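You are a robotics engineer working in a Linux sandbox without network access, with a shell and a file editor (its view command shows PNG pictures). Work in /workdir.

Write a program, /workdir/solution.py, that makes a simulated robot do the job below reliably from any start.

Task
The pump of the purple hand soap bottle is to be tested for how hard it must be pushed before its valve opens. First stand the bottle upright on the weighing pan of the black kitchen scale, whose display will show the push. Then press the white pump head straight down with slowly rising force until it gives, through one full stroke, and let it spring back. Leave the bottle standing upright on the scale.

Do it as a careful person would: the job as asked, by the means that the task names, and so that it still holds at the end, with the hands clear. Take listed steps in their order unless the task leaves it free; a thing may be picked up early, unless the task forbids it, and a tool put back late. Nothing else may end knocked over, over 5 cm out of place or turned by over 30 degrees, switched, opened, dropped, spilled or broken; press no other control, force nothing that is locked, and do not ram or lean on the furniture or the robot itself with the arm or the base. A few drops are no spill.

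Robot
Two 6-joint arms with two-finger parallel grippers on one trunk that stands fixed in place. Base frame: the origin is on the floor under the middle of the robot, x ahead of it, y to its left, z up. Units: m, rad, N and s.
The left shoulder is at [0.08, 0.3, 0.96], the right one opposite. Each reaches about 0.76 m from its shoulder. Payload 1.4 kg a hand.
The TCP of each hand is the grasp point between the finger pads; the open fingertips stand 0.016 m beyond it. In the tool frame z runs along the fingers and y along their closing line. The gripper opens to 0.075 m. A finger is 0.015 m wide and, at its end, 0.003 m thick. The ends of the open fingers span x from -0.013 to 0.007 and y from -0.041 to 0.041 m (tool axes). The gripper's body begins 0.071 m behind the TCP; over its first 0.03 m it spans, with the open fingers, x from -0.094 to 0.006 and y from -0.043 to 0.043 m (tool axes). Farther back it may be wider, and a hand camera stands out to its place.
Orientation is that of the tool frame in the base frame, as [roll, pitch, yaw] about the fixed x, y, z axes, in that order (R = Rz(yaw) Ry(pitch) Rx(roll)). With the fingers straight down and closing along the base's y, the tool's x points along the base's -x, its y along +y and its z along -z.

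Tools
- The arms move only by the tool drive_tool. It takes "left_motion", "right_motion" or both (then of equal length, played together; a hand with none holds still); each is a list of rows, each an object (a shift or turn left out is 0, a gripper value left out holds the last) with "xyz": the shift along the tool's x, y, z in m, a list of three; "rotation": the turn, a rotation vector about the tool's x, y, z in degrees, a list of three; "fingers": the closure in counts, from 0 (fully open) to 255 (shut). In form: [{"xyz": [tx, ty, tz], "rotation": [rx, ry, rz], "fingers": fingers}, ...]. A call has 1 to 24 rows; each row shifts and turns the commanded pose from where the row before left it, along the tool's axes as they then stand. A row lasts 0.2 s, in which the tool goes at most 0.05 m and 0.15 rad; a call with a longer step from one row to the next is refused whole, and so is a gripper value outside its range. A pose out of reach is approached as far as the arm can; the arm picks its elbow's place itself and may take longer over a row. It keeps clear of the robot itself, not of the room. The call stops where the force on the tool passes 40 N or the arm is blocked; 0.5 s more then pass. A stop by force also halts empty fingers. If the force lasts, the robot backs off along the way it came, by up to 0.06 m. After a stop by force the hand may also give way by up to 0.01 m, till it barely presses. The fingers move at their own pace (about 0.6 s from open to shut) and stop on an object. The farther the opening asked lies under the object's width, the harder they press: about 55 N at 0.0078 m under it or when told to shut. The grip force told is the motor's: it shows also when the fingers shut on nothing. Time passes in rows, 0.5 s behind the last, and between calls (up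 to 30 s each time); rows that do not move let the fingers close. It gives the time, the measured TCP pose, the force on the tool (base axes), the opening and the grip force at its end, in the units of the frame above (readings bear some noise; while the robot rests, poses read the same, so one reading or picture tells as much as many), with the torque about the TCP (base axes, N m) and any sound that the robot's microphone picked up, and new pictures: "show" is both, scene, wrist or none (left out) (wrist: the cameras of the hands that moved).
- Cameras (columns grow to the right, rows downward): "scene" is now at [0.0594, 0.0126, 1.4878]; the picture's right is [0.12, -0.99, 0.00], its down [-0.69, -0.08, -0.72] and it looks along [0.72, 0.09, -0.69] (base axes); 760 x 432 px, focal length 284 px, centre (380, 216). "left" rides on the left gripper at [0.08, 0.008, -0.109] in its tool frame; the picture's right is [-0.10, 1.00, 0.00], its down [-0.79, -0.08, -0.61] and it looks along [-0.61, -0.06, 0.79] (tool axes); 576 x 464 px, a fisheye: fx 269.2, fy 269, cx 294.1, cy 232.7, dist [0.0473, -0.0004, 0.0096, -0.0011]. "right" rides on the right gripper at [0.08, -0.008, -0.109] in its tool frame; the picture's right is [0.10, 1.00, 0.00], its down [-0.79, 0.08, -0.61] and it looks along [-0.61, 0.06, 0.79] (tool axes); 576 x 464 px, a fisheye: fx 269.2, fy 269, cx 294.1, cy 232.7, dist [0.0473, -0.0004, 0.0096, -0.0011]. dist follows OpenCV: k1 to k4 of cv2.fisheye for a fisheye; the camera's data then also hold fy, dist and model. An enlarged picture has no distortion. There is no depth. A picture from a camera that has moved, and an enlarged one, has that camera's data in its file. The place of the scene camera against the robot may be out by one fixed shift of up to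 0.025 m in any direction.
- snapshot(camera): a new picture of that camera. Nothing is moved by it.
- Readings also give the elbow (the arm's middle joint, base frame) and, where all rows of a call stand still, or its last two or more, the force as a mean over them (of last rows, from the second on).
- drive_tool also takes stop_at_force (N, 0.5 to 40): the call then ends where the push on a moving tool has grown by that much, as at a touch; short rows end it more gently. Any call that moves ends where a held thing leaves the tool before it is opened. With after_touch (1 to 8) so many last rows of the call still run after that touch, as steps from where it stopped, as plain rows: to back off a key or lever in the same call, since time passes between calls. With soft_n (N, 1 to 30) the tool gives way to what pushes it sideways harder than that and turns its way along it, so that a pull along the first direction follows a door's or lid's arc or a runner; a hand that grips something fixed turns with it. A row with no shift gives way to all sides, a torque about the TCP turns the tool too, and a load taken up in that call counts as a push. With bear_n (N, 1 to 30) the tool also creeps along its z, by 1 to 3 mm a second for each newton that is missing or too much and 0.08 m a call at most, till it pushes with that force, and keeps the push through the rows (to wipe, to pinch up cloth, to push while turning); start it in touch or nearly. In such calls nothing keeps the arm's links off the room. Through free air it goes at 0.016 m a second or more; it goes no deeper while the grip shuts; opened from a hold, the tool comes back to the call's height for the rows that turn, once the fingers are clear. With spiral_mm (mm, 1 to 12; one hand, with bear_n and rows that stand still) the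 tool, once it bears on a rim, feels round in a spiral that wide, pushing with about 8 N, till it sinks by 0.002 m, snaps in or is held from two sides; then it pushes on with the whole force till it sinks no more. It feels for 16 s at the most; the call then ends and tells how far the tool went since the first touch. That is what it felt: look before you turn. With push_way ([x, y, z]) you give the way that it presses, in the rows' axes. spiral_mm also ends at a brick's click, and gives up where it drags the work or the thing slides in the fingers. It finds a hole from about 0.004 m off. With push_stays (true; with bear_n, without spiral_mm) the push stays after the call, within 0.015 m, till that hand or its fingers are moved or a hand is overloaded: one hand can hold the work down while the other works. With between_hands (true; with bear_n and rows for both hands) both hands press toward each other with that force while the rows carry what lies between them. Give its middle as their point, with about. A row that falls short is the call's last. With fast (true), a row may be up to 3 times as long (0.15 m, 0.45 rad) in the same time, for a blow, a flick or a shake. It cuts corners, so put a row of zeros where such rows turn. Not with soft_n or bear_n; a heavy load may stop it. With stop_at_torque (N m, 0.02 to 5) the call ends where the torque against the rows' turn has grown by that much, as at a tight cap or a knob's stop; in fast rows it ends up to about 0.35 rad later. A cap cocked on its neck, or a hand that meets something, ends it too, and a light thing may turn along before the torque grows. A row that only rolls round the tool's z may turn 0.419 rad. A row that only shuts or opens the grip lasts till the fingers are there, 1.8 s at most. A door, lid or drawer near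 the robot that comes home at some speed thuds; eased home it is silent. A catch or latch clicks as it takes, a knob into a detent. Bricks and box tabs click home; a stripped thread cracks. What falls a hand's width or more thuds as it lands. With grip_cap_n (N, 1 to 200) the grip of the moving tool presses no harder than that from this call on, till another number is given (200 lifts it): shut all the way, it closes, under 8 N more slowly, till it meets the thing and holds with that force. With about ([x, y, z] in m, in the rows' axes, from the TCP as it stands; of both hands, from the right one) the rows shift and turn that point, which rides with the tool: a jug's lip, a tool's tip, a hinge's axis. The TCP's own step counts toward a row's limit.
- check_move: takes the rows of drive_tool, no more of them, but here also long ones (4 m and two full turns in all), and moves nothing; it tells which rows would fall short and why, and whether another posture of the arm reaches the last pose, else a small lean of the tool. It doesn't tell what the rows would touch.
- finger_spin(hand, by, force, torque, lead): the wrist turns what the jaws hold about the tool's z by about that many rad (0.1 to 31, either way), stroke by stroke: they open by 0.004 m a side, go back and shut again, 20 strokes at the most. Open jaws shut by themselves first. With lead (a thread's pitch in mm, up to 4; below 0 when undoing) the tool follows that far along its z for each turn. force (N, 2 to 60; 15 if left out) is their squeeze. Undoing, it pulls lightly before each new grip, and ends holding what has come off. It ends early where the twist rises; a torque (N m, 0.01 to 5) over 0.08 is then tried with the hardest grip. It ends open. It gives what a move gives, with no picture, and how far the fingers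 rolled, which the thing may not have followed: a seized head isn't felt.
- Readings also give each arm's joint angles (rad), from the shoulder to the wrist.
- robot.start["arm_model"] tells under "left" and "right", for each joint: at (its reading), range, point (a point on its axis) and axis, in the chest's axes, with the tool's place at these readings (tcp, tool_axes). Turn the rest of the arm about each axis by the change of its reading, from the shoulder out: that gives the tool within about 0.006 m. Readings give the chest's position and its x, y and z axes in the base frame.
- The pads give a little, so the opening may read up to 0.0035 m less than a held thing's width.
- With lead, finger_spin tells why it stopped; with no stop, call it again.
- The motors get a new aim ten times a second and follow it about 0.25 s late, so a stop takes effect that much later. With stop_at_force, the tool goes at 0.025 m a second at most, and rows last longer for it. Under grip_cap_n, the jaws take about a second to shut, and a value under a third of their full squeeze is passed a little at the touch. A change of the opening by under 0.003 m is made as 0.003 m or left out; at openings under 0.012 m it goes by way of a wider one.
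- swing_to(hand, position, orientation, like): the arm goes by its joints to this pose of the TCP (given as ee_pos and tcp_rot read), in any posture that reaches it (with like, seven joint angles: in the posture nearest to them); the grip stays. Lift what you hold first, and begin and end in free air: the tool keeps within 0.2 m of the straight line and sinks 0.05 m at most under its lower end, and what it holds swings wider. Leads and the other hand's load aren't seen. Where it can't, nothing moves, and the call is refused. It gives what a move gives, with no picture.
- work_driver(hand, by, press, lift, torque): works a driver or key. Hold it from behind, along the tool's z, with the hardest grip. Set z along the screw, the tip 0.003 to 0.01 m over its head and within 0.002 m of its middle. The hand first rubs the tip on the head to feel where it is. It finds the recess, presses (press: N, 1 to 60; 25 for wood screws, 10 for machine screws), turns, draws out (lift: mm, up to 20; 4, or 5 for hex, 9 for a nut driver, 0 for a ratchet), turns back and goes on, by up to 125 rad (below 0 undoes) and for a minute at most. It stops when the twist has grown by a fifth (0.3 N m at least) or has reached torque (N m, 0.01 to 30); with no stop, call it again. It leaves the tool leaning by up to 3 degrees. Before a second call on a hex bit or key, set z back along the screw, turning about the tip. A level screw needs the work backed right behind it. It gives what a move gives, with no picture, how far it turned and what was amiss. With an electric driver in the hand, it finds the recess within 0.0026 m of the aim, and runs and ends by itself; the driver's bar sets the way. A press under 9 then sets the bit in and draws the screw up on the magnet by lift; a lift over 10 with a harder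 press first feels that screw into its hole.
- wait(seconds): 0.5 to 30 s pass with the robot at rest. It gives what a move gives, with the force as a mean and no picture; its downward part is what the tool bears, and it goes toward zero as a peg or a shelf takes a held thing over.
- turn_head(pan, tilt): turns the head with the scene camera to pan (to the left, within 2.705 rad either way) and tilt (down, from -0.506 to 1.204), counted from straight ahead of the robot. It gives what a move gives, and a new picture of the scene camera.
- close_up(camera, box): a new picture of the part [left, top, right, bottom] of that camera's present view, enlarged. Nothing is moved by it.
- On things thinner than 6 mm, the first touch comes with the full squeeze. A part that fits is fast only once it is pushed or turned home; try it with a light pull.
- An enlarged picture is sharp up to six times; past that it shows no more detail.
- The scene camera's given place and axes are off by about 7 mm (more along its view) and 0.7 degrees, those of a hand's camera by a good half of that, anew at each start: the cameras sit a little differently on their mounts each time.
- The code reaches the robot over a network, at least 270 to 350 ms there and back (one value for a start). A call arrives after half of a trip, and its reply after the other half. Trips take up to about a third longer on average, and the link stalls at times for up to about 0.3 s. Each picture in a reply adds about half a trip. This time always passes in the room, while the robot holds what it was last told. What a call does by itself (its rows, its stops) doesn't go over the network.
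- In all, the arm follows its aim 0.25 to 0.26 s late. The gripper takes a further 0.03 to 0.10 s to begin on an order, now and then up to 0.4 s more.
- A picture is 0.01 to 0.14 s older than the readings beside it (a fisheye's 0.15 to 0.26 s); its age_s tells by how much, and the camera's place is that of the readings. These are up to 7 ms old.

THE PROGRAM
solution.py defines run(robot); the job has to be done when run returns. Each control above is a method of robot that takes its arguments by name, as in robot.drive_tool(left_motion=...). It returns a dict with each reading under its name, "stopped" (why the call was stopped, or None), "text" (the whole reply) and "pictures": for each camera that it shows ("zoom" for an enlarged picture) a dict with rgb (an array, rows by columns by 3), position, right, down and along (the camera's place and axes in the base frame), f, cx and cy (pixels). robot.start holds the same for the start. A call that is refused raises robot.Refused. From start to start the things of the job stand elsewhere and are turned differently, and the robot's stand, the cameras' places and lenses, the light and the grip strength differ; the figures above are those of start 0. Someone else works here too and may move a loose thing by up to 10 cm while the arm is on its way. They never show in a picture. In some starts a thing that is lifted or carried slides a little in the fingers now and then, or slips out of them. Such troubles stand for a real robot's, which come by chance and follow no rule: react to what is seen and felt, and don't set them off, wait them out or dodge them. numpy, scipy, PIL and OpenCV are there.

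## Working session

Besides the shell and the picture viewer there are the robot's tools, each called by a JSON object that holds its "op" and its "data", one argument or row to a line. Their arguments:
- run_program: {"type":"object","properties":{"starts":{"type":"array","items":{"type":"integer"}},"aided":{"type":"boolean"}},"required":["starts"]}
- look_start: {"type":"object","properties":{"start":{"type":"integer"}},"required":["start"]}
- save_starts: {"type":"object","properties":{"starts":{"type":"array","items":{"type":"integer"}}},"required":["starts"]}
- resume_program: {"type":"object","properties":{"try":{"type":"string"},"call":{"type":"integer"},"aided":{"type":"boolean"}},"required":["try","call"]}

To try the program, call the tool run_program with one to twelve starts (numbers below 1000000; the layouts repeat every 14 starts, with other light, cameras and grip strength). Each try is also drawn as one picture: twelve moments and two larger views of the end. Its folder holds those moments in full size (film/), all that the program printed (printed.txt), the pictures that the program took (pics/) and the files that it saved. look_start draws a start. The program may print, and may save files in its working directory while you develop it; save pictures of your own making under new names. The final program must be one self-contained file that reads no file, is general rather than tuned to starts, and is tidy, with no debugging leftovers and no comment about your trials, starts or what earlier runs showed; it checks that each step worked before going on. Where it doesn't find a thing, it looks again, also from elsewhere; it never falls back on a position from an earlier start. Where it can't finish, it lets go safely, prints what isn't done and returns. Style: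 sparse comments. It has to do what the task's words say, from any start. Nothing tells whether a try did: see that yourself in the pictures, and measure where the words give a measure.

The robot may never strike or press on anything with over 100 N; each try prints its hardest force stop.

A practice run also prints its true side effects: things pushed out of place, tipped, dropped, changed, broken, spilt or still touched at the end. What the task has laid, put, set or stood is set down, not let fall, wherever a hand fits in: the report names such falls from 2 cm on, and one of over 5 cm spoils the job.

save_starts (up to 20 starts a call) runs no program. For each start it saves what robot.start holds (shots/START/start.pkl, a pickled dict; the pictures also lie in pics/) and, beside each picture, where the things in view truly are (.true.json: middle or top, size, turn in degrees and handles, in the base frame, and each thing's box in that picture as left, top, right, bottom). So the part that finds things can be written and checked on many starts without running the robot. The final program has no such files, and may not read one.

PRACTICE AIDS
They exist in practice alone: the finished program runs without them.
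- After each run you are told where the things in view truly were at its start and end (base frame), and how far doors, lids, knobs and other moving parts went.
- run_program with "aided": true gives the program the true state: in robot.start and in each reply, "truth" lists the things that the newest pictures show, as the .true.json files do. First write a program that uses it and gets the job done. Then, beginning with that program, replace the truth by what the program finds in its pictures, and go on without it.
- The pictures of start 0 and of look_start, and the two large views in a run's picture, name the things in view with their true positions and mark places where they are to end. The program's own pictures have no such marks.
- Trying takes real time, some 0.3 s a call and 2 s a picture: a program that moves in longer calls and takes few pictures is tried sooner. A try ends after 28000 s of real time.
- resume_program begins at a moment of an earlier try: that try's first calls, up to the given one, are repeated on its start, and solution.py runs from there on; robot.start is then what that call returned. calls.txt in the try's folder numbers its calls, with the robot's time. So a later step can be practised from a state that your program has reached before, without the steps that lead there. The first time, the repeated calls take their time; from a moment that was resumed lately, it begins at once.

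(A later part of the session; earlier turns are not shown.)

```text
{1: array([ 0.0035,  0.0097,  0.0035,  0.0099, -0.0011,  0.0009]), -1: array([-0.0023, -0.0042, -0.0077, -0.0057, -0.007 , -0.0053])}
s20     r t=46.4 p=[ 0.5057 -0.1802  1.0751] e=[-0.   1.2 -1.9] pitch=0.4 dq=[  2.   5.  -9. -11.   1.  -7.] L=0.0 F=[-4.2, -2.5, -0.2] w=0.0751
s20     r t=48.9 p=[ 0.5061 -0.1817  1.0783] e=[ 0.4 -0.3  1.3] pitch=-0.2 dq=[ -3. -10.  -6.  10.  -5.  -4.] L=0.0 F=[0.4, -0.7, -1.3] w=0.0751
s10     r t=52.5 p=[ 0.6018 -0.1561  1.0774] e=[-0.6 -0.4  0.4] pitch=0.0 dq=[ -3.  10. -11.   7.  -7.   7.] L=0.0 F=[-8.0, -1.4, -0.6] w=0.0751
s04     r t=56.8 p=[ 0.6606 -0.1403  1.0779] e=[ 0.3 -0.   0.9] pitch=0.0 dq=[-3. 11. -8.  5.  2. -4.] L=0.0 F=[-5.4, -1.7, -0.6] w=0.0751
up      r t=61.5 p=[ 0.631  -0.1469  1.162 ] e=[-0.4  1.1  0. ] pitch=0.2 dq=[  2. -10. -10.   4.  -1.   5.] L=0.0 F=[-1.4, -0.7, -3.0] w=0.0751
p04     r t=64.4 p=[ 0.6603 -0.1392  1.1618] e=[-0.   1.1 -0.2] pitch=-0.0 dq=[ -3.  10. -11.   6.   1.   5.] L=0.0 F=[-7.0, -2.0, -2.7] w=0.0
p0      r t=68.4 p=[ 0.6987 -0.1298  1.1588] e=[-0.3  0.2  1.8] pitch=-0.2 dq=[ -4.  13. -10.   8.  -1.   5.] L=0.0 F=[-6.2, -0.9, -2.1] w=0.0
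{1: array([ 0.0026,  0.0129,  0.0061,  0.0095, -0.0004,  0.005 ]), -1: array([-0.0033, -0.0059, -0.0109, -0.0027, -0.003 , -0.0012])}

start 8: the program ran to its end; ended at 81 s after 54 calls; force stops 0; side effects: none; picture: runs/006_start8/film.png
truly, at the start (base frame, m): hand soap bottle middle [0.6, -0.203, 0.997], turned -90.0 degrees; kitchen scale pan top [0.618, 0.017, 0.932], turned -90.0 degrees; soap pump middle [0.603, -0.211, 1.121], slid to -0.0 (shut 0.0, open 0.013); disposal switch middle [0.318, -0.42, 0.78], turned to -6.0 degrees (shut -6.0, open 6.0); kitchen scale tare button middle [0.514, -0.038, 0.933], slid to -0.0 (shut 0.0, open 0.002); kitchen scale middle [0.6, 0.017, 0.923], turned -90.0 degrees; soap pump collar middle [0.6, -0.203, 1.009], turned -90.0 degrees
truly, at the end (base frame, m): hand soap bottle middle [0.6, -0.203, 0.997], turned -90.0 degrees; kitchen scale pan top [0.618, 0.017, 0.932], turned -90.0 degrees; soap pump middle [0.603, -0.211, 1.121], slid to -0.0 (shut 0.0, open 0.013); disposal switch middle [0.318, -0.42, 0.78], turned to -6.0 degrees (shut -6.0, open 6.0); soap pump collar middle [0.6, -0.203, 1.009], turned -90.0 degrees; spray button middle [0.664, -0.633, 1.156], slid to -0.0 (shut 0.0, open 0.003); spray head middle [0.683, -0.644, 1.15], slid to -0.0 (shut 0.0, open 0.07)
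truly, parts that move: soap pump slides from 0 (shut) to 13 (open) mm: -0 at the start, -0 to -0 on the way, -0 at the end; disposal switch turns from -6 (shut) to 6 (open) degrees: -6 at the start, -6 to -6 on the way, -6 at the end; kitchen scale tare button slides from 0 (shut) to 2 (open) mm: -0 at the start, -0 to -0 on the way, -0 at the end; spray button slides from 0 (shut) to 3 (open) mm: -0 at the start, -0 to -0 on the way, -0 at the end; spray head slides from 0 (shut) to 70 (open) mm: -0 at the start, -0 to -0 on the way, -0 at the end
park    l t=5.1 p=[0.3028 0.4155 1.1399] e= pitch=-0.1 dq=[-4. -2.  7. -9.  3. -6.] L=0.0 F=[0.3, -0.7, 2.8] w=0.0749
park    r t=10.3 p=[ 0.3029 -0.4159  1.1406] e= pitch=-0.1 dq=[  7.  -6.  11. -11.   6.   6.] L=0.0 F=[-0.3, -1.3, 2.3] w=0.0749
s20     l t=18.4 p=[ 0.4544 -0.0651  1.0749] e=[ 0.7  1.6 -2.1] pitch=0.1 dq=[  5.   9. -16.  -4.  -3.  -2.] L=0.0 F=[-3.4, 4.4, -0.9] w=0.0749
s20     l t=19.6 p=[ 0.4537 -0.0661  1.0756] e=[ 0.   0.6 -1.4] pitch=0.1 dq=[  4.   9. -16.   9.  -8.   3.] L=0.0 F=[-3.3, 3.7, -1.4] w=0.0749
s10     l t=24.0 p=[ 0.5262 -0.1355  1.0764] e=[-0.6 -0.7 -0.6] pitch=-0.0 dq=[ 2. 10.  7. -3. -4.  2.] L=0.0 F=[1.1, -0.7, 2.5] w=0.0749
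s04     l t=28.1 p=[ 0.5704 -0.1764  1.0781] e=[-0.3 -0.7  1.1] pitch=-0.1 dq=[  3.  13. -13.  11.   1.   1.] L=0.0 F=[-8.2, 8.8, -3.2] w=0.0749
up      l t=34.8 p=[ 0.5481 -0.1559  1.1662] e=[-0.7 -0.6  4.2] pitch=-0.4 dq=[  0. -17.  -6.  -6.   2.   1.] L=0.0 F=[7.1, -6.9, 1.3] w=0.0749
p04     l t=38.8 p=[ 0.5707 -0.1758  1.1605] e=[-0.  -0.1 -1.5] pitch=0.3 dq=[  1.  11. -11.  10.   5.   1.] L=0.0 F=[3.4, -2.9, 4.1] w=0.0
{1: array([0.003 , 0.0131, 0.0062, 0.0112, 0.0054, 0.0024]), -1: array([ 0.0022, -0.01  , -0.0116, -0.0082,  0.006 , -0.0035])}
s20     r t=52.2 p=[ 0.4035 -0.2381  1.0732] e=[ 0.3  0.3 -3.8] pitch=0.7 dq=[  3.   4.   9. -12.  -1.  -1.] L=0.0 F=[-1.8, -2.2, 1.8] w=0.0749
s20     r t=54.6 p=[ 0.4036 -0.2376  1.0753] e=[ 0.4  0.8 -1.7] pitch=0.4 dq=[ -1.   2. -10.   4.  -9.   6.] L=0.0 F=[-1.6, -2.3, -1.9] w=0.0749
s10     r t=60.2 p=[ 0.5016 -0.2211  1.0761] e=[ 0.  -0.4 -0.9] pitch=0.1 dq=[2. 3. 9. 6. 1. 4.] L=0.0 F=[0.8, -0.4, 1.7] w=0.0749
s04     r t=64.1 p=[ 0.56   -0.2105  1.0767] e=[-0.6 -0.4 -0.3] pitch=0.0 dq=[  4.   7. -14.   8.   4.  -5.] L=0.0 F=[-3.7, -1.8, -0.6] w=0.0749
up      r t=67.2 p=[ 0.5319 -0.2145  1.1607] e=[ 0.8  0.9 -1.3] pitch=0.2 dq=[  3. -11. -11.   7.   5.  -4.] L=0.0 F=[0.2, -0.5, -2.3] w=0.0749
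p04     r t=70.0 p=[ 0.5607 -0.2103  1.1638] e=[ 0.1 -0.2  1.8] pitch=-0.5 dq=[  5.   8. -15.   2.   9.  -2.] L=0.0 F=[-2.1, -0.9, -0.8] w=0.0
p0      r t=72.4 p=[ 0.5997 -0.2036  1.158 ] e=[-0.3 -0.6  1. ] pitch=-0.2 dq=[  3.  10. -15.  11.   5.  -2.] L=0.0 F=[-1.3, -0.3, -0.8] w=0.0
{1: array([0.0012, 0.0085, 0.0068, 0.011 , 0.0024, 0.0057]), -1: array([-0.0009, -0.0045, -0.0143, -0.0029, -0.0035, -0.0047])}

start 9: the program ran to its end; ended at 94 s after 60 calls; force stops 0; side effects: none; picture: runs/006_start9/film.png
truly, at the start (base frame, m): hand soap bottle middle [0.502, -0.08, 0.997], turned -90.0 degrees; kitchen scale pan top [0.52, 0.14, 0.932], turned -90.0 degrees; soap pump middle [0.505, -0.088, 1.121], slid to -0.0 (shut 0.0, open 0.013); kitchen scale tare button middle [0.416, 0.085, 0.933], slid to -0.0 (shut 0.0, open 0.002); kitchen scale middle [0.502, 0.14, 0.923], turned -90.0 degrees; disposal switch middle [0.318, -0.37, 0.78], turned to -6.0 degrees (shut -6.0, open 6.0); soap pump collar middle [0.502, -0.08, 1.009], turned -90.0 degrees
truly, at the end (base frame, m): hand soap bottle middle [0.502, -0.08, 0.997], turned -90.0 degrees; kitchen scale pan top [0.52, 0.14, 0.932], turned -90.0 degrees; soap pump middle [0.505, -0.088, 1.121], slid to -0.0 (shut 0.0, open 0.013); disposal switch middle [0.318, -0.37, 0.78], turned to -6.0 degrees (shut -6.0, open 6.0); kitchen scale middle [0.502, 0.14, 0.923], turned -90.0 degrees; soap pump collar middle [0.502, -0.08, 1.009], turned -90.0 degrees; spray button middle [0.664, -0.583, 1.156], slid to -0.0 (shut 0.0, open 0.003); kitchen scale tare button middle [0.416, 0.085, 0.933], slid to -0.0 (shut 0.0, open 0.002); spray head middle [0.683, -0.594, 1.15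], slid to -0.0 (shut 0.0, open 0.07)
truly, parts that move: soap pump slides from 0 (shut) to 13 (open) mm: -0 at the start, -0 to -0 on the way, -0 at the end; kitchen scale tare button slides from 0 (shut) to 2 (open) mm: -0 at the start, -0 to -0 on the way, -0 at the end; disposal switch turns from -6 (shut) to 6 (open) degrees: -6 at the start, -6 to -6 on the way, -6 at the end; spray button slides from 0 (shut) to 3 (open) mm: -0 at the start, -0 to -0 on the way, -0 at the end; spray head slides from 0 (shut) to 70 (open) mm: -0 at the start, -0 to -0 on the way, -0 at the end
park    l t=5.2 p=[0.3013 0.4176 1.1397] e= pitch=-0.1 dq=[ 10.  -1.   7. -12.  13.   0.] L=0.0 F=[2.5, -2.1, -1.6] w=0.075
park    r t=10.5 p=[ 0.3026 -0.4171  1.1389] e= pitch=-0.0 dq=[18. -5.  5. -7. 15.  3.] L=0.0 F=[0.0, -2.1, 1.8] w=0.075
s20     l t=17.6 p=[0.3519 0.0505 1.0756] e=[ 1.5  0.1 -1.4] pitch=0.2 dq=[ 6.  3. 10. -8.  3. -2.] L=0.0 F=[-0.1, -0.5, 3.9] w=0.075
s20     l t=20.4 p=[0.3492 0.0506 1.0757] e=[-1.2  0.2 -1.3] pitch=0.3 dq=[  1.  -2.   8. -15.   4.   3.] L=0.0 F=[1.7, -2.1, 1.4] w=0.075
s10     l t=24.1 p=[ 0.4265 -0.0146  1.078 ] e=[0.3 0.2 1. ] pitch=-0.5 dq=[  2.   6. -13.  -2.   5.  -0.] L=0.0 F=[-5.1, 5.0, -0.5] w=0.075
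s04     l t=29.9 p=[ 0.4719 -0.054   1.0777] e=[ 0.2 -0.1  0.7] pitch=-0.0 dq=[  2.  10. -16.  14.   2.  -3.] L=0.0 F=[-3.0, 2.9, -1.5] w=0.075
up      l t=33.4 p=[ 0.4483 -0.0352  1.1606] e=[-0.6 -0.9 -1.4] pitch=0.4 dq=[ -3.  -7. -15.   8.  -4.  -1.] L=0.0 F=[-2.6, 2.9, -4.9] w=0.075
p04     l t=39.1 p=[ 0.4721 -0.0541  1.1606] e=[ 0.4 -0.2 -1.4] pitch=0.4 dq=[ -0.   8. -11.   3.  -3.   0.] L=0.0 F=[-3.4, 2.4, -1.7] w=0.0
p0      l t=43.4 p=[ 0.5023 -0.0797  1.1571] e=[0.3 0.3 0.1] pitch=0.0 dq=[ 2. 11.  6.  2.  1. -3.] L=0.0 F=[-0.5, 0.6, 1.3] w=0.0
{1: array([ 0.0057,  0.0112,  0.0102,  0.0042, -0.0028,  0.0037]), -1: array([-0.0021, -0.0052, -0.0089, -0.0075,  0.0017, -0.003 ])}
s20     r t=57.1 p=[ 0.3229 -0.1692  1.0741] e=[-0.  -0.1 -2.9] pitch=0.6 dq=[ 12.   8.   7. -14.   7.  -5.] L=0.0 F=[0.4, -2.0, 1.9] w=0.075
s20     r t=62.6 p=[ 0.3244 -0.1686  1.0766] e=[ 1.5  0.5 -0.4] pitch=0.3 dq=[  5.   0. -13.  11.   7.   1.] L=0.0 F=[-1.6, 0.6, -2.7] w=0.075
s10     r t=66.3 p=[ 0.4139 -0.1236  1.0773] e=[1.4 0.9 0.3] pitch=-0.3 dq=[  6.   3. -13.   2.   9.   0.] L=0.0 F=[-2.2, -1.9, -0.5] w=0.075
s04     r t=69.4 p=[ 0.466  -0.0968  1.0777] e=[-0.2  1.   0.7] pitch=-0.3 dq=[  5.   6. -14.   2.  11.  -1.] L=0.0 F=[-3.4, -2.4, -1.0] w=0.075
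up      r t=74.2 p=[ 0.4393 -0.1105  1.162 ] e=[-0.   0.7  0. ] pitch=-0.0 dq=[ -0.  -5. -16.  14.  -2.  -1.] L=0.0 F=[0.9, 0.5, -2.4] w=0.075
p04     r t=77.3 p=[ 0.4655 -0.098   1.1627] e=[-0.7 -0.2  0.7] pitch=-0.1 dq=[  2.  10. -17.  -1.   3.  -2.] L=0.0 F=[-3.2, -1.3, -1.5] w=0.0
p0      r t=84.1 p=[ 0.5022 -0.0808  1.1558] e=[ 0.2 -0.8 -1.2] pitch=0.5 dq=[ 4. -8. -7.  2.  8. -2.] L=0.0 F=[-2.2, -1.0, -5.0] w=0.0
{1: array([0.0004, 0.0074, 0.0084, 0.0097, 0.0005, 0.0027]), -1: array([-0.0017, -0.0065, -0.008 , -0.0049,  0.001 , -0.0048])}

start 10: the program ran to its end; ended at 94 s after 59 calls; force stops 0; side effects: none; picture: runs/006_start10/film.png
truly, at the start (base frame, m): hand soap bottle middle [0.6, 0.052, 0.997], turned -90.0 degrees; kitchen scale pan top [0.618, 0.272, 0.932], turned -90.0 degrees; soap pump middle [0.603, 0.044, 1.121], slid to -0.0 (shut 0.0, open 0.013); kitchen scale tare button middle [0.514, 0.217, 0.933], slid to -0.0 (shut 0.0, open 0.002); disposal switch middle [0.318, -0.42, 0.78], turned to -6.0 degrees (shut -6.0, open 6.0); kitchen scale middle [0.6, 0.272, 0.923], turned -90.0 degrees; soap pump collar middle [0.6, 0.052, 1.009], turned -90.0 degrees
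truly, at the end (base frame, m): hand soap bottle middle [0.6, 0.052, 0.997], turned -90.0 degrees; kitchen scale pan top [0.618, 0.272, 0.932], turned -90.0 degrees; soap pump middle [0.603, 0.044, 1.121], slid to -0.0 (shut 0.0, open 0.013); kitchen scale tare button middle [0.514, 0.217, 0.933], slid to -0.0 (shut 0.0, open 0.002); disposal switch middle [0.318, -0.42, 0.78], turned to -6.0 degrees (shut -6.0, open 6.0); kitchen scale middle [0.6, 0.272, 0.923], turned -90.0 degrees; spray button middle [0.664, -0.633, 1.156], slid to -0.0 (shut 0.0, open 0.003)
truly, parts that move: soap pump slides from 0 (shut) to 13 (open) mm: -0 at the start, -0 to -0 on the way, -0 at the end; kitchen scale tare button slides from 0 (shut) to 2 (open) mm: -0 at the start, -0 to -0 on the way, -0 at the end; disposal switch turns from -6 (shut) to 6 (open) degrees: -6 at the start, -6 to -6 on the way, -6 at the end; spray button slides from 0 (shut) to 3 (open) mm: -0 at the start, -0 to -0 on the way, -0 at the end
park    l t=5.2 p=[0.3021 0.4172 1.1393] e= pitch=-0.3 dq=[-10.  -1.   2.  -3.  -9.   4.] L=0.0 F=[1.4, 0.6, 2.0] w=0.075
park    r t=10.5 p=[ 0.3034 -0.4154  1.1407] e= pitch=0.4 dq=[ -0. -12.  19. -20.  -1.   8.] L=0.0 F=[0.3, 0.7, 2.2] w=0.075
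s20     l t=17.1 p=[0.4184 0.1333 1.075 ] e=[ 0.1 -2.2 -2. ] pitch=0.4 dq=[ 4.  3.  9. -8.  4. -0.] L=0.0 F=[4.5, 0.6, 2.5] w=0.075
s20     l t=18.4 p=[0.4184 0.1348 1.0767] e=[ 0.1 -0.7 -0.3] pitch=0.1 dq=[  3.  -8.  10. -10.   6.  -2.] L=0.0 F=[1.9, 1.0, 0.3] w=0.075
s10     l t=22.1 p=[0.5093 0.0934 1.0758] e=[ 0.2 -0.3 -1.2] pitch=0.2 dq=[ -0.   4.  -9. -11.  -2.   5.] L=0.0 F=[-3.6, 2.2, -1.7] w=0.075
s04     l t=27.9 p=[0.5627 0.0681 1.0762] e=[-1.  -0.6 -0.8] pitch=0.1 dq=[  4.   8. -11.  -7.  -3.  -2.] L=0.0 F=[-2.8, 1.7, -0.6] w=0.075
up      l t=35.2 p=[0.5369 0.0822 1.1623] e=[0.5 1.  0.3] pitch=-0.1 dq=[-3. -9.  7.  8.  3.  5.] L=0.0 F=[1.7, -2.2, 0.5] w=0.075
p04     l t=38.2 p=[0.5642 0.0689 1.1629] e=[0.5 0.2 0.9] pitch=0.2 dq=[ 2.  4.  1. -4.  0.  2.] L=0.0 F=[-5.5, 2.8, -2.2] w=0.0
p0      l t=42.3 p=[0.6006 0.0526 1.1571] e=[0.6 0.6 0.1] pitch=-0.1 dq=[-1.  7. -8.  5.  0. -3.] L=0.0 F=[-5.1, 1.9, -2.1] w=0.0
{1: array([0.0042, 0.0075, 0.0096, 0.001 , 0.0105, 0.004 ]), -1: array([ 0.0044, -0.0063, -0.0084, -0.006 , -0.0043, -0.0019])}
s20     r t=57.3 p=[ 0.4339 -0.0562  1.0767] e=[ 1.5  1.  -0.3] pitch=0.1 dq=[  1.   2.  -4. -13.  -2.  -7.] L=0.0 F=[-2.3, -0.6, 1.8] w=0.075
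s20     r t=62.8 p=[ 0.4329 -0.0584  1.0756] e=[ 0.5 -1.2 -1.4] pitch=0.1 dq=[ -5.   8. -13. -11.  -8.  -8.] L=0.0 F=[-2.0, -0.9, -1.1] w=0.075
s10     r t=66.4 p=[ 0.516  -0.0035  1.0774] e=[-0.2 -0.9  0.4] pitch=-0.1 dq=[ -4.  11. -16.   7.  -5.  -1.] L=0.0 F=[-3.8, -1.5, -0.9] w=0.075
s04     r t=72.1 p=[0.5671 0.0298 1.0775] e=[ 0.6 -0.4  0.5] pitch=-0.1 dq=[-4. 11. -9. 11.  1. -6.] L=0.0 F=[-2.7, -1.4, 0.4] w=0.075
up      r t=77.0 p=[0.542  0.0133 1.162 ] e=[ 0.6 -0.5  0. ] pitch=0.1 dq=[  0. -11.  18. -16.  -2.   0.] L=0.0 F=[3.9, 3.0, 1.3] w=0.075
p04     r t=80.1 p=[0.5654 0.0297 1.1606] e=[-1.1 -0.5 -1.4] pitch=0.4 dq=[  1.  15. -14.   2.  -0.  -7.] L=0.0 F=[-1.2, -1.1, 0.3] w=0.0
p0      r t=83.0 p=[0.5999 0.052  1.1554] e=[-0.1  0.  -1.6] pitch=0.1 dq=[  1.  14. -17.   8.   2.   0.] L=0.0 F=[-5.8, -4.2, -2.7] w=0.0
{1: array([-0.    ,  0.0138,  0.0142, -0.0013,  0.    ,  0.0002]), -1: array([-0.0017, -0.0062, -0.0147, -0.0151, -0.0031, -0.0082])}

start 11: the program ran to its end; ended at 82 s after 53 calls; force stops 0; side effects: none; picture: runs/006_start11/film.png
truly, at the start (base frame, m): hand soap bottle middle [0.542, -0.08, 0.997], turned -90.0 degrees; kitchen scale pan top [0.56, 0.14, 0.932], turned -90.0 degrees; soap pump middle [0.545, -0.088, 1.121], slid to -0.0 (shut 0.0, open 0.013); disposal switch middle [0.368, -0.37, 0.78], turned to -6.0 degrees (shut -6.0, open 6.0); kitchen scale tare button middle [0.456, 0.085, 0.933], slid to -0.0 (shut 0.0, open 0.002); kitchen scale middle [0.542, 0.14, 0.923], turned -90.0 degrees; left base unit door middle [0.384, 0.331, 0.521], turned to 0.0 degrees (shut 0.0, open 108.0); soap pump collar middle [0.542, -0.08, 1.009], turned -90.0 degrees
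truly, at the end (base frame, m): hand soap bottle middle [0.542, -0.08, 0.997], turned -90.0 degrees; kitchen scale pan top [0.56, 0.14, 0.932], turned -90.0 degrees; soap pump middle [0.545, -0.088, 1.121], slid to -0.0 (shut 0.0, open 0.013); disposal switch middle [0.368, -0.37, 0.78], turned to -6.0 degrees (shut -6.0, open 6.0); kitchen scale tare button middle [0.456, 0.085, 0.933], slid to -0.0 (shut 0.0, open 0.002); kitchen scale middle [0.542, 0.14, 0.923], turned -90.0 degrees; soap pump collar middle [0.542, -0.08, 1.009], turned -90.0 degrees
truly, parts that move: soap pump slides from 0 (shut) to 13 (open) mm: -0 at the start, -0 to -0 on the way, -0 at the end; disposal switch turns from -6 (shut) to 6 (open) degrees: -6 at the start, -6 to -6 on the way, -6 at the end; kitchen scale tare button slides from 0 (shut) to 2 (open) mm: -0 at the start, -0 to -0 on the way, -0 at the end; left base unit door turns from 0 (shut) to 108 (open) degrees: 0 at the start, 0 to 0 on the way, 0 at the end
park    l t=7.3 p=[0.3012 0.4176 1.1388] e= pitch=-0.0 dq=[ -0.  -0.   4. -10.  -3.   2.] L=0.0 F=[-0.5, -0.5, 2.1] w=0.0751
park    r t=14.9 p=[ 0.3013 -0.4171  1.1399] e= pitch=-0.2 dq=[-5.  0.  5. -8. -2. 11.] L=0.0 F=[-0.3, -2.3, -0.4] w=0.0751
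s20     l t=21.8 p=[0.3846 0.0449 1.0692] e=[-0.3  1.1 -7.8] pitch=1.1 dq=[  1.   4.  -7. -11.  -7.  -3.] L=0.0 F=[-0.5, 2.6, -1.2] w=0.0751
s20     l t=25.5 p=[0.3851 0.0439 1.0763] e=[ 0.2  0.1 -0.7] pitch=0.1 dq=[  1. -11.   8.   8.   2.   3.] L=0.0 F=[3.4, -3.3, -0.8] w=0.0751
s10     l t=28.8 p=[ 0.4633 -0.0167  1.0776] e=[-0.2  1.4  0.6] pitch=0.0 dq=[ 3. 11. -9.  5.  2.  3.] L=0.0 F=[-3.3, 2.5, -1.2] w=0.0751
s04     l t=31.6 p=[ 0.5103 -0.0553  1.0768] e=[-0.3 -0.1 -0.2] pitch=-0.2 dq=[  2.   9. -12.  14.   3.   1.] L=0.0 F=[-6.7, 5.8, 0.0] w=0.0751
up      l t=36.0 p=[ 0.4872 -0.0365  1.162 ] e=[0.2 0.2 0. ] pitch=-0.1 dq=[  3. -11. -15.  16.   3.  -1.] L=0.0 F=[0.0, 0.9, -2.3] w=0.0751
p04     l t=39.0 p=[ 0.5101 -0.055   1.1639] e=[-0.5  0.2  1.9] pitch=0.0 dq=[  3.  11. -10.   8.   5.   4.] L=0.0 F=[-5.6, 4.6, -3.8] w=0.0
p0      l t=41.6 p=[ 0.5413 -0.0792  1.1582] e=[-0.7  0.8  1.2] pitch=-0.0 dq=[  5.  14. -14.   9.   7.   4.] L=0.0 F=[-5.0, 4.4, -2.6] w=0.0
{1: array([0.0023, 0.0122, 0.0054, 0.0093, 0.0048, 0.0043]), -1: array([ 0.0016, -0.0024, -0.0135, -0.0095,  0.0004,  0.0002])}
s20     r t=55.1 p=[ 0.3602 -0.1603  1.0753] e=[ 0.2  2.7 -1.7] pitch=0.2 dq=[-2. -1.  7. -3. -7. -2.] L=0.0 F=[-0.8, 0.3, 2.1] w=0.0751
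s20     r t=56.3 p=[ 0.3596 -0.163   1.0757] e=[-0.4 -0.  -1.3] pitch=0.1 dq=[-1. -4.  4.  8.  2. -8.] L=0.0 F=[0.3, 1.9, -0.2] w=0.0751
s10     r t=59.7 p=[ 0.4513 -0.1207  1.0779] e=[0.3 0.8 0.9] pitch=-0.0 dq=[ -6.   2.  -7.  -8. -10.  -7.] L=0.0 F=[-4.3, -0.4, -1.9] w=0.0751
s04     r t=63.7 p=[ 0.5063 -0.0966  1.0788] e=[ 0.7 -0.   1.8] pitch=-0.3 dq=[-2.  6. 10. -5. -2. -4.] L=0.0 F=[-0.5, 0.5, 2.4] w=0.0751
up      r t=66.8 p=[ 0.4785 -0.1098  1.1606] e=[ 0.2 -0.8 -1.4] pitch=0.2 dq=[  0.  -5. -11.   6.  -1.   3.] L=0.0 F=[0.2, -0.4, -2.8] w=0.0751
p04     r t=69.7 p=[ 0.5054 -0.0965  1.1631] e=[-0.2  0.1  1.1] pitch=0.2 dq=[ -2.   6.  -2. -17.  -3.   3.] L=0.0 F=[-4.0, -2.5, -2.8] w=0.0
p0      r t=72.2 p=[ 0.5416 -0.0802  1.1575] e=[-0.4 -0.2  0.5] pitch=-0.0 dq=[ -2.   8.  -6. -13.  -5.   3.] L=0.0 F=[-3.3, -0.8, -2.0] w=0.0
{1: array([-0.0019,  0.007 ,  0.0055,  0.0104, -0.007 ,  0.0029]), -1: array([-0.0069, -0.0016, -0.0059, -0.0119, -0.0011, -0.0066])}

start 12: the program ran to its end; ended at 71 s after 43 calls; force stops 0; side effects: none; picture: runs/006_start12/film.png
truly, at the start (base frame, m): hand soap bottle middle [0.667, -0.18, 0.997], turned -90.0 degrees; kitchen scale pan top [0.685, 0.04, 0.932], turned -90.0 degrees; soap pump middle [0.67, -0.188, 1.121], slid to -0.0 (shut 0.0, open 0.013); disposal switch middle [0.318, -0.47, 0.78], turned to -6.0 degrees (shut -6.0, open 6.0); kitchen scale tare button middle [0.581, -0.015, 0.933], slid to -0.0 (shut 0.0, open 0.002)
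truly, at the end (base frame, m): hand soap bottle middle [0.667, -0.18, 0.997], turned -90.0 degrees; kitchen scale pan top [0.685, 0.04, 0.932], turned -90.0 degrees; soap pump middle [0.67, -0.188, 1.121], slid to -0.0 (shut 0.0, open 0.013); disposal switch middle [0.318, -0.47, 0.78], turned to -6.0 degrees (shut -6.0, open 6.0); soap pump collar middle [0.667, -0.18, 1.009], turned -90.0 degrees; spray button middle [0.664, -0.683, 1.156], slid to -0.0 (shut 0.0, open 0.003)
truly, parts that move: soap pump slides from 0 (shut) to 13 (open) mm: -0 at the start, -0 to -0 on the way, -0 at the end; disposal switch turns from -6 (shut) to 6 (open) degrees: -6 at the start, -6 to -6 on the way, -6 at the end; kitchen scale tare button slides from 0 (shut) to 2 (open) mm: -0 at the start, -0 to -0 on the way, -0 at the end; spray button slides from 0 (shut) to 3 (open) mm: -0 at the start, -0 to -0 on the way, -0 at the end
park    l t=5.2 p=[0.3008 0.4194 1.1393] e= pitch=-0.1 dq=[ -4.  -1.   4.  -8. -10.   8.] L=0.0 F=[1.7, -2.5, 2.9] w=0.0749
park    r t=10.5 p=[ 0.3042 -0.4146  1.1386] e= pitch=-0.1 dq=[ -9.  -5.   2.  -3. -10.   6.] L=0.0 F=[0.7, -1.6, 2.4] w=0.0749
s20     l t=19.7 p=[ 0.5092 -0.0567  1.0767] e=[-0.9 -0.8 -0.3] pitch=0.3 dq=[  6.  11.  -8. -16.   2.  -1.] L=0.0 F=[-4.1, 4.0, -0.4] w=0.0749
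s20     l t=24.6 p=[ 0.5113 -0.0549  1.0766] e=[ 1.2  1.  -0.4] pitch=0.2 dq=[ -0.  -8.   9. -14.   3.   1.] L=0.0 F=[3.0, -1.9, 0.2] w=0.0749
s10     l t=28.0 p=[ 0.5879 -0.1198  1.0774] e=[-0.7 -1.8  0.4] pitch=0.3 dq=[ 0.  8.  0. -5. -5. -0.] L=0.0 F=[-7.1, 5.5, -1.3] w=0.0749
{1: array([ 0.0021,  0.0095,  0.0115,  0.0042, -0.0024,  0.0024]), -1: array([-0.005 , -0.0103, -0.0048, -0.0124, -0.0032, -0.0046])}
s20     r t=41.7 p=[ 0.4716 -0.2199  1.076 ] e=[ 0.8 -1.1 -1. ] pitch=0.1 dq=[ 7.  6. -9. -4.  3. -2.] L=0.0 F=[-2.2, -0.6, -2.9] w=0.0749
s20     r t=42.9 p=[ 0.4715 -0.2188  1.0784] e=[0.7 0.  1.4] pitch=-0.3 dq=[ 5. -9. -8.  3.  8. -5.] L=0.0 F=[1.3, -0.4, -1.1] w=0.0749
s10     r t=46.3 p=[ 0.5688 -0.2003  1.0776] e=[-0.1 -0.9  0.6] pitch=-0.2 dq=[  7.   9. -12.  11.  13.  -1.] L=0.0 F=[-5.6, -0.8, -1.9] w=0.0749
s04     r t=49.1 p=[ 0.6277 -0.188   1.0781] e=[-0.1 -0.2  1.1] pitch=-0.3 dq=[  5.  10. -13.  16.   5.   2.] L=0.0 F=[-6.2, -2.2, -0.3] w=0.0749
up      r t=56.0 p=[ 0.5981 -0.1935  1.1618] e=[-0.2  0.1 -0.2] pitch=-0.2 dq=[ 1. 10.  6. -4.  3.  4.] L=0.0 F=[-1.2, -0.2, 2.5] w=0.0749
p04     r t=59.2 p=[ 0.6281 -0.1878  1.1629] e=[ 0.3 -0.   0.9] pitch=0.2 dq=[ 2.  8. -2.  0.  4. -1.] L=0.0 F=[-5.7, -1.6, -2.8] w=0.0
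p0      r t=61.8 p=[ 0.6669 -0.1796  1.1575] e=[-0.1  0.4  0.5] pitch=-0.1 dq=[ 1. 10. -6.  6. -3.  0.] L=0.0 F=[-6.2, -1.8, -1.7] w=0.0
{1: array([0.0052, 0.0094, 0.0089, 0.0064, 0.0069, 0.0038]), -1: array([-0.0017, -0.0098, -0.0061, -0.0056,  0.0002, -0.0022])}

start 13: the program ran to its end; ended at 73 s after 45 calls; force stops 0; side effects: none; picture: runs/006_start13/film.png
truly, at the start (base frame, m): hand soap bottle middle [0.667, -0.18, 0.997], turned -90.0 degrees; kitchen scale pan top [0.685, 0.04, 0.932], turned -90.0 degrees; soap pump middle [0.67, -0.188, 1.121], slid to -0.0 (shut 0.0, open 0.013); disposal switch middle [0.318, -0.47, 0.78], turned to -6.0 degrees (shut -6.0, open 6.0); kitchen scale tare button middle [0.581, -0.015, 0.933], slid to -0.0 (shut 0.0, open 0.002)
truly, at the end (base frame, m): hand soap bottle middle [0.667, -0.18, 0.997], turned -90.0 degrees; kitchen scale pan top [0.685, 0.04, 0.932], turned -90.0 degrees; soap pump middle [0.67, -0.188, 1.121], slid to -0.0 (shut 0.0, open 0.013); disposal switch middle [0.318, -0.47, 0.78], turned to -6.0 degrees (shut -6.0, open 6.0); soap pump collar middle [0.667, -0.18, 1.009], turned -90.0 degrees; spray button middle [0.664, -0.683, 1.156], slid to -0.0 (shut 0.0, open 0.003)
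truly, parts that move: soap pump slides from 0 (shut) to 13 (open) mm: -0 at the start, -0 to -0 on the way, -0 at the end; disposal switch turns from -6 (shut) to 6 (open) degrees: -6 at the start, -6 to -6 on the way, -6 at the end; kitchen scale tare button slides from 0 (shut) to 2 (open) mm: -0 at the start, -0 to -0 on the way, -0 at the end; spray button slides from 0 (shut) to 3 (open) mm: -0 at the start, -0 to -0 on the way, -0 at the end
park    l t=5.1 p=[0.3018 0.417  1.1403] e= pitch=-0.2 dq=[-4. -2.  7. -9. -4.  6.] L=0.0 F=[0.2, 1.3, 3.9] w=0.0749
park    r t=10.4 p=[ 0.3029 -0.4159  1.1395] e= pitch=-0.1 dq=[ 9. -4.  6. -7.  8.  1.] L=0.0 F=[0.7, -1.0, 3.5] w=0.0749
s20     l t=19.7 p=[ 0.5097 -0.0567  1.0771] e=[-0.4 -0.8  0.1] pitch=0.2 dq=[  5.  10.  -7. -14.  -1.  -4.] L=0.0 F=[-2.3, 3.7, 0.2] w=0.0749
s20     l t=20.9 p=[ 0.5101 -0.0566  1.0769] e=[-0.  -0.7 -0.1] pitch=-0.1 dq=[ 5.  8.  9. -8.  8. -6.] L=0.0 F=[0.6, 0.2, 2.3] w=0.0749
s10     l t=24.3 p=[ 0.5877 -0.1183  1.0782] e=[-0.9 -0.3  1.2] pitch=-0.0 dq=[ 5. 13. -9.  6. 10. -8.] L=0.0 F=[-8.9, 7.1, -1.8] w=0.0749
{1: array([0.0051, 0.0115, 0.0088, 0.0088, 0.0043, 0.0056]), -1: array([-0.0053, -0.0077, -0.0089, -0.0096, -0.0063, -0.0059])}
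s20     r t=37.8 p=[ 0.4719 -0.2188  1.0761] e=[ 1.1 -0.  -0.9] pitch=0.5 dq=[  6.   5.  -2. -19.   1.  -6.] L=0.0 F=[-3.1, -1.9, 2.0] w=0.0749
s20     r t=39.0 p=[ 0.4714 -0.2182  1.0782] e=[0.6 0.6 1.2] pitch=-0.0 dq=[  5.  -8.  13. -17.   2.  -5.] L=0.0 F=[5.2, 1.7, 1.0] w=0.0749
s10     r t=46.1 p=[ 0.5681 -0.2009  1.0738] e=[-0.8 -1.5 -3.2] pitch=0.5 dq=[-0.  8.  5.  3.  0. -4.] L=0.0 F=[-1.3, 0.2, 0.4] w=0.0749
s04     r t=50.3 p=[ 0.6281 -0.1881  1.0773] e=[ 0.3 -0.3  0.3] pitch=0.1 dq=[-1.  9. 10. -2. -2.  3.] L=0.0 F=[0.3, 0.2, 2.0] w=0.0749
up      r t=56.0 p=[ 0.5987 -0.1937  1.1631] e=[ 0.4 -0.1  1.1] pitch=0.0 dq=[  0. -14.  -5.   1.  -6.  -6.] L=0.0 F=[-0.1, 0.3, -3.2] w=0.0749
p04     r t=60.0 p=[ 0.6285 -0.1892  1.1623] e=[ 0.7 -1.4  0.3] pitch=-0.0 dq=[  1. -15.  11.   9.  -1.  -0.] L=0.0 F=[3.6, 1.2, 0.0] w=0.0
p0      r t=64.0 p=[ 0.6676 -0.1806  1.1583] e=[ 0.6 -0.6  1.3] pitch=0.0 dq=[  3.   6.  19. -20.   7.  -5.] L=0.0 F=[0.8, 0.6, 1.7] w=0.0
{1: array([0.0009, 0.0077, 0.0153, 0.0037, 0.0036, 0.0027]), -1: array([-0.0043, -0.0106, -0.0041, -0.0186, -0.0038, -0.0057])}
```

```bash
cd /workdir; cat > dev/ds.py <<'E'
import pickle, glob, cv2, numpy as np
def load():
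    D={}
    for d in sorted(glob.glob('runs/005_*')+glob.glob('runs/006_*')):
        D[int(d.split('start')[1])]=pickle.load(open(d+'/saved.pkl','rb'))
    return dict(sorted(D.items()))
def tile(ims,cols,size=None,out='dev/m.png'):
    if size: ims=[cv2.resize(i,size,interpolation=cv2.INTER_AREA) for i in ims]
    while len(ims)%cols: ims.append(ims[0]*0)
    cv2.imwrite(out,np.vstack([np.hstack(ims[i:i+cols]) for i in range(0,len(ims),cols)]))
def bgr(cam,label=None):
    im=cam['rgb'][:,:,::-1].copy()
    if label: cv2.putText(im,label,(5,30),0,1,(0,255,255),2)
    return im
E
python3 - <<'E'
import sys; sys.path.insert(0,'dev')
from ds import *
D=load()
for nm,out in (('s04_z','dev/m.png'),('p0_z','dev/m2.png')):
    ims=[bgr(S[h+'_'+nm]['pictures']['zoom'],f'{i}{h[0]}') for i,S in D.items() for h in ('left','right') if h+'_'+nm in S]
    tile(ims,6,(300,300),out)
E
```

```text
(no output)
```

View /workdir/dev/m.png

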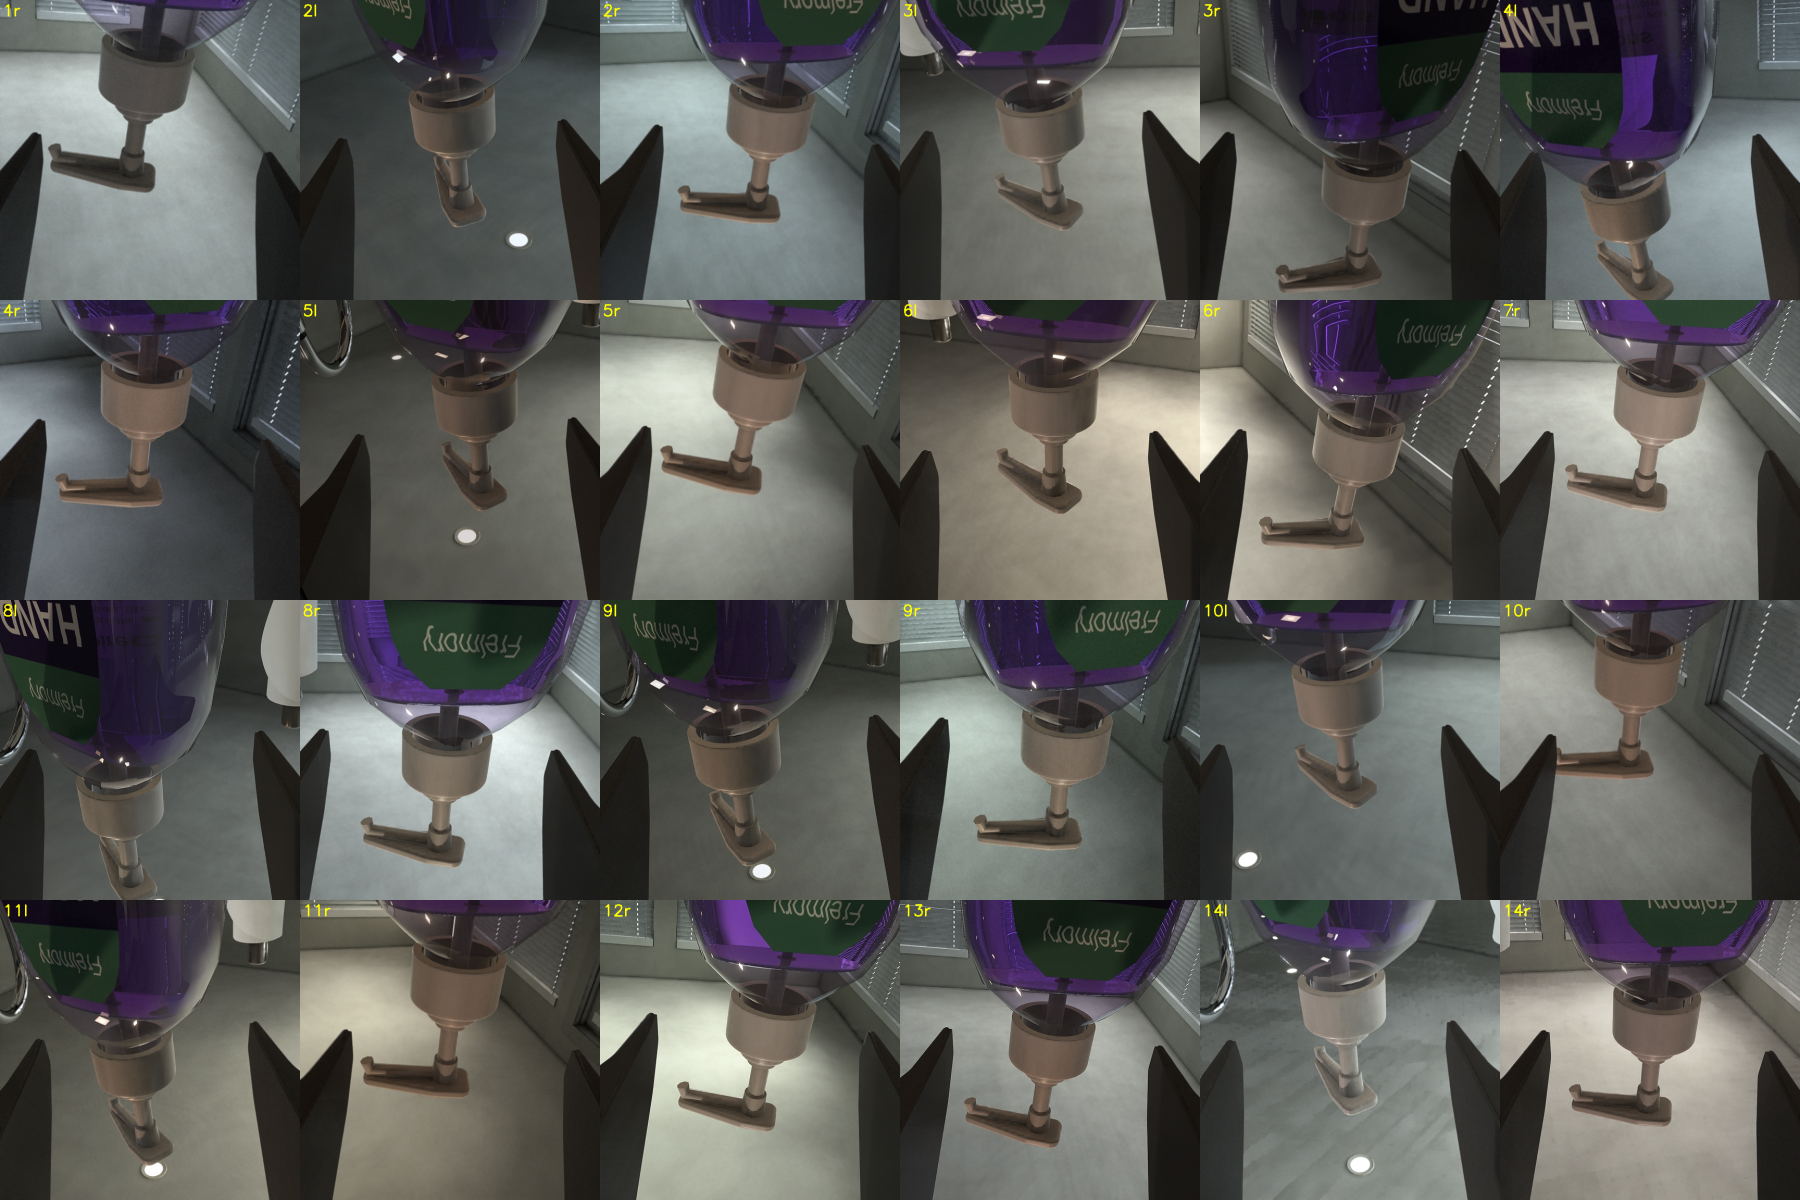

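View /workdir/dev/m2.png

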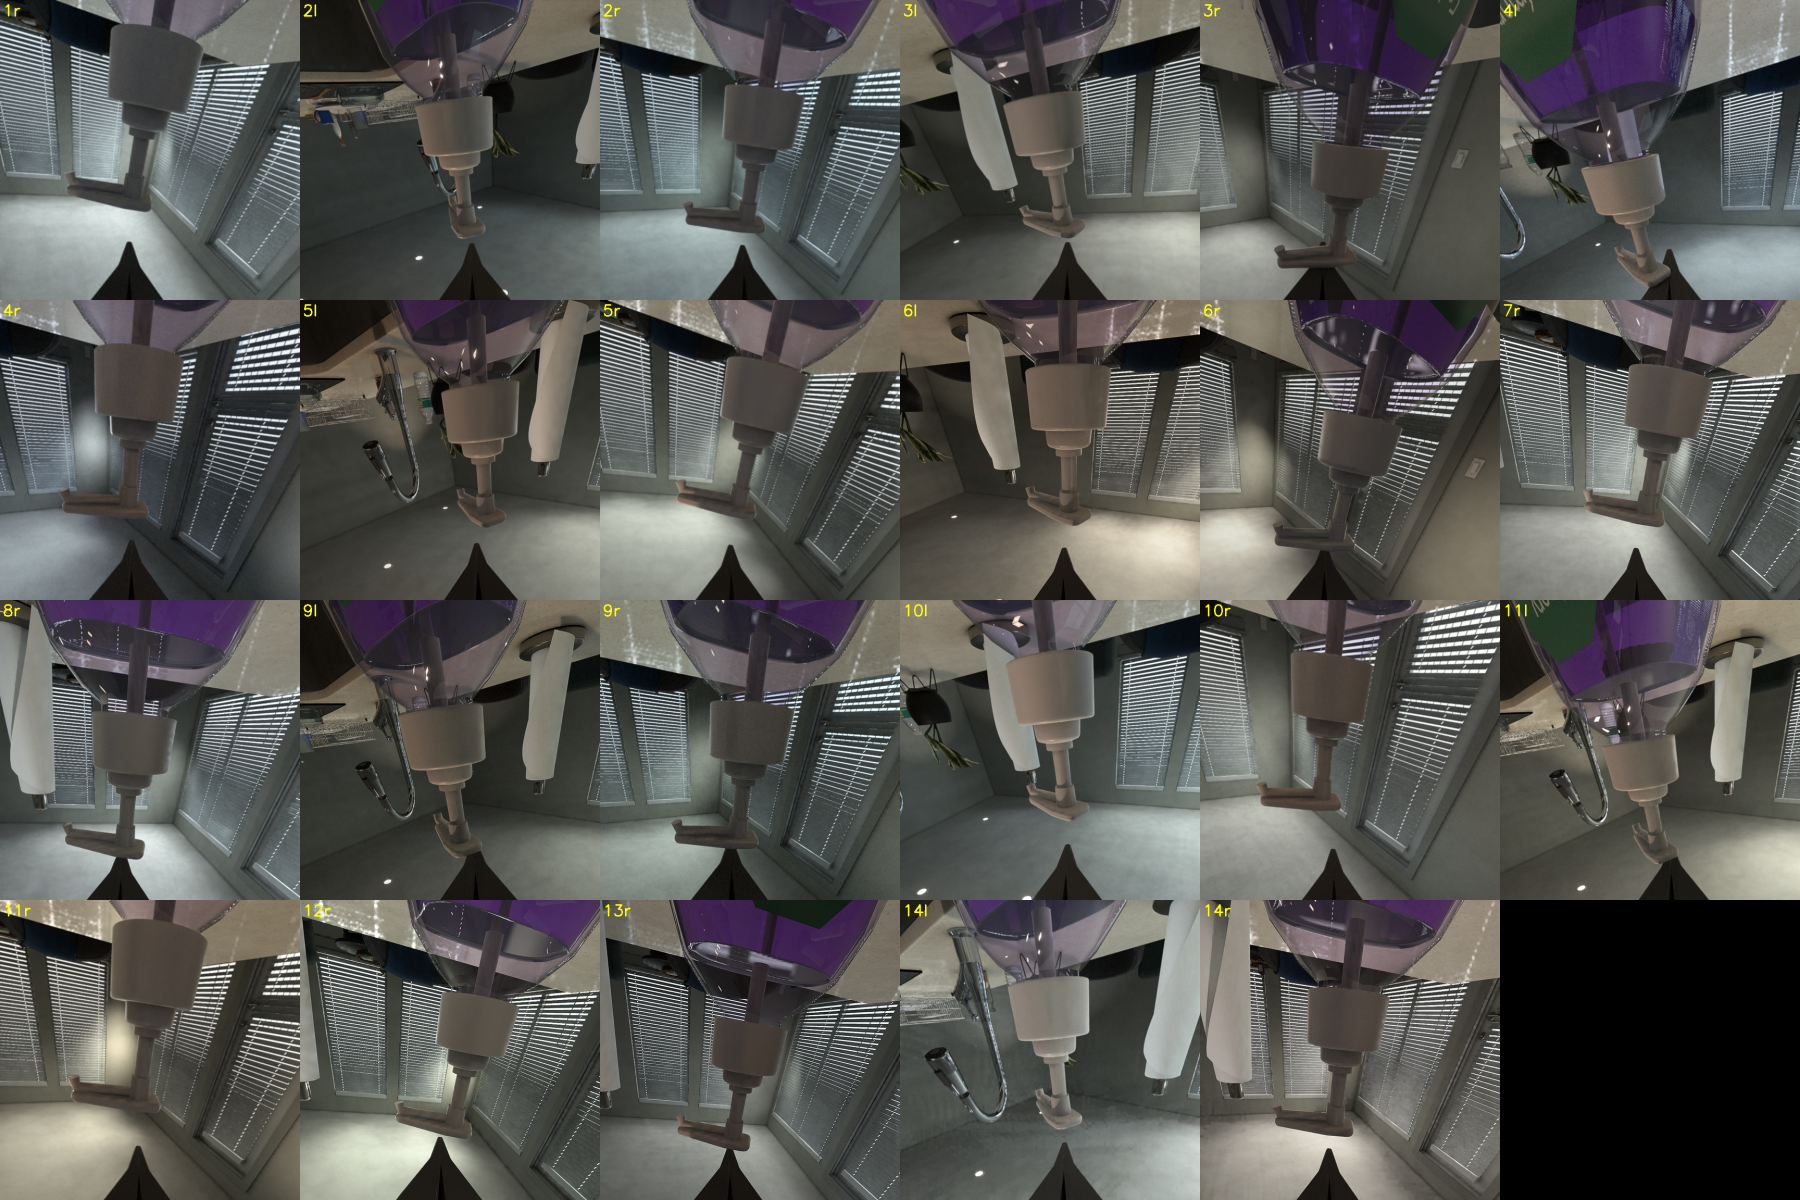

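```bash
cd /workdir; python3 - <<'E'
import sys; sys.path.insert(0,'dev')
from ds import *
D=load()
def g(i,k):
    c=D[i][k]['pictures']['zoom']; im=bgr(c); im=cv2.convertScaleAbs(im,alpha=1.6)
    print(i,k,c['f'],c['position'],im.shape)
    return im
tile([g(14,'left_p0_z'),g(4,'right_p0_z'),g(4,'right_s04_z')],3)
E
```

```text
14 left_p0_z 374.1 [ 0.52   -0.0698  1.0771] (576, 576, 3)
4 right_p0_z 370.9 [ 0.51   -0.0426  1.0778] (576, 576, 3)
4 right_s04_z 781.2 [ 0.4772 -0.0622  0.9979] (576, 576, 3)
```

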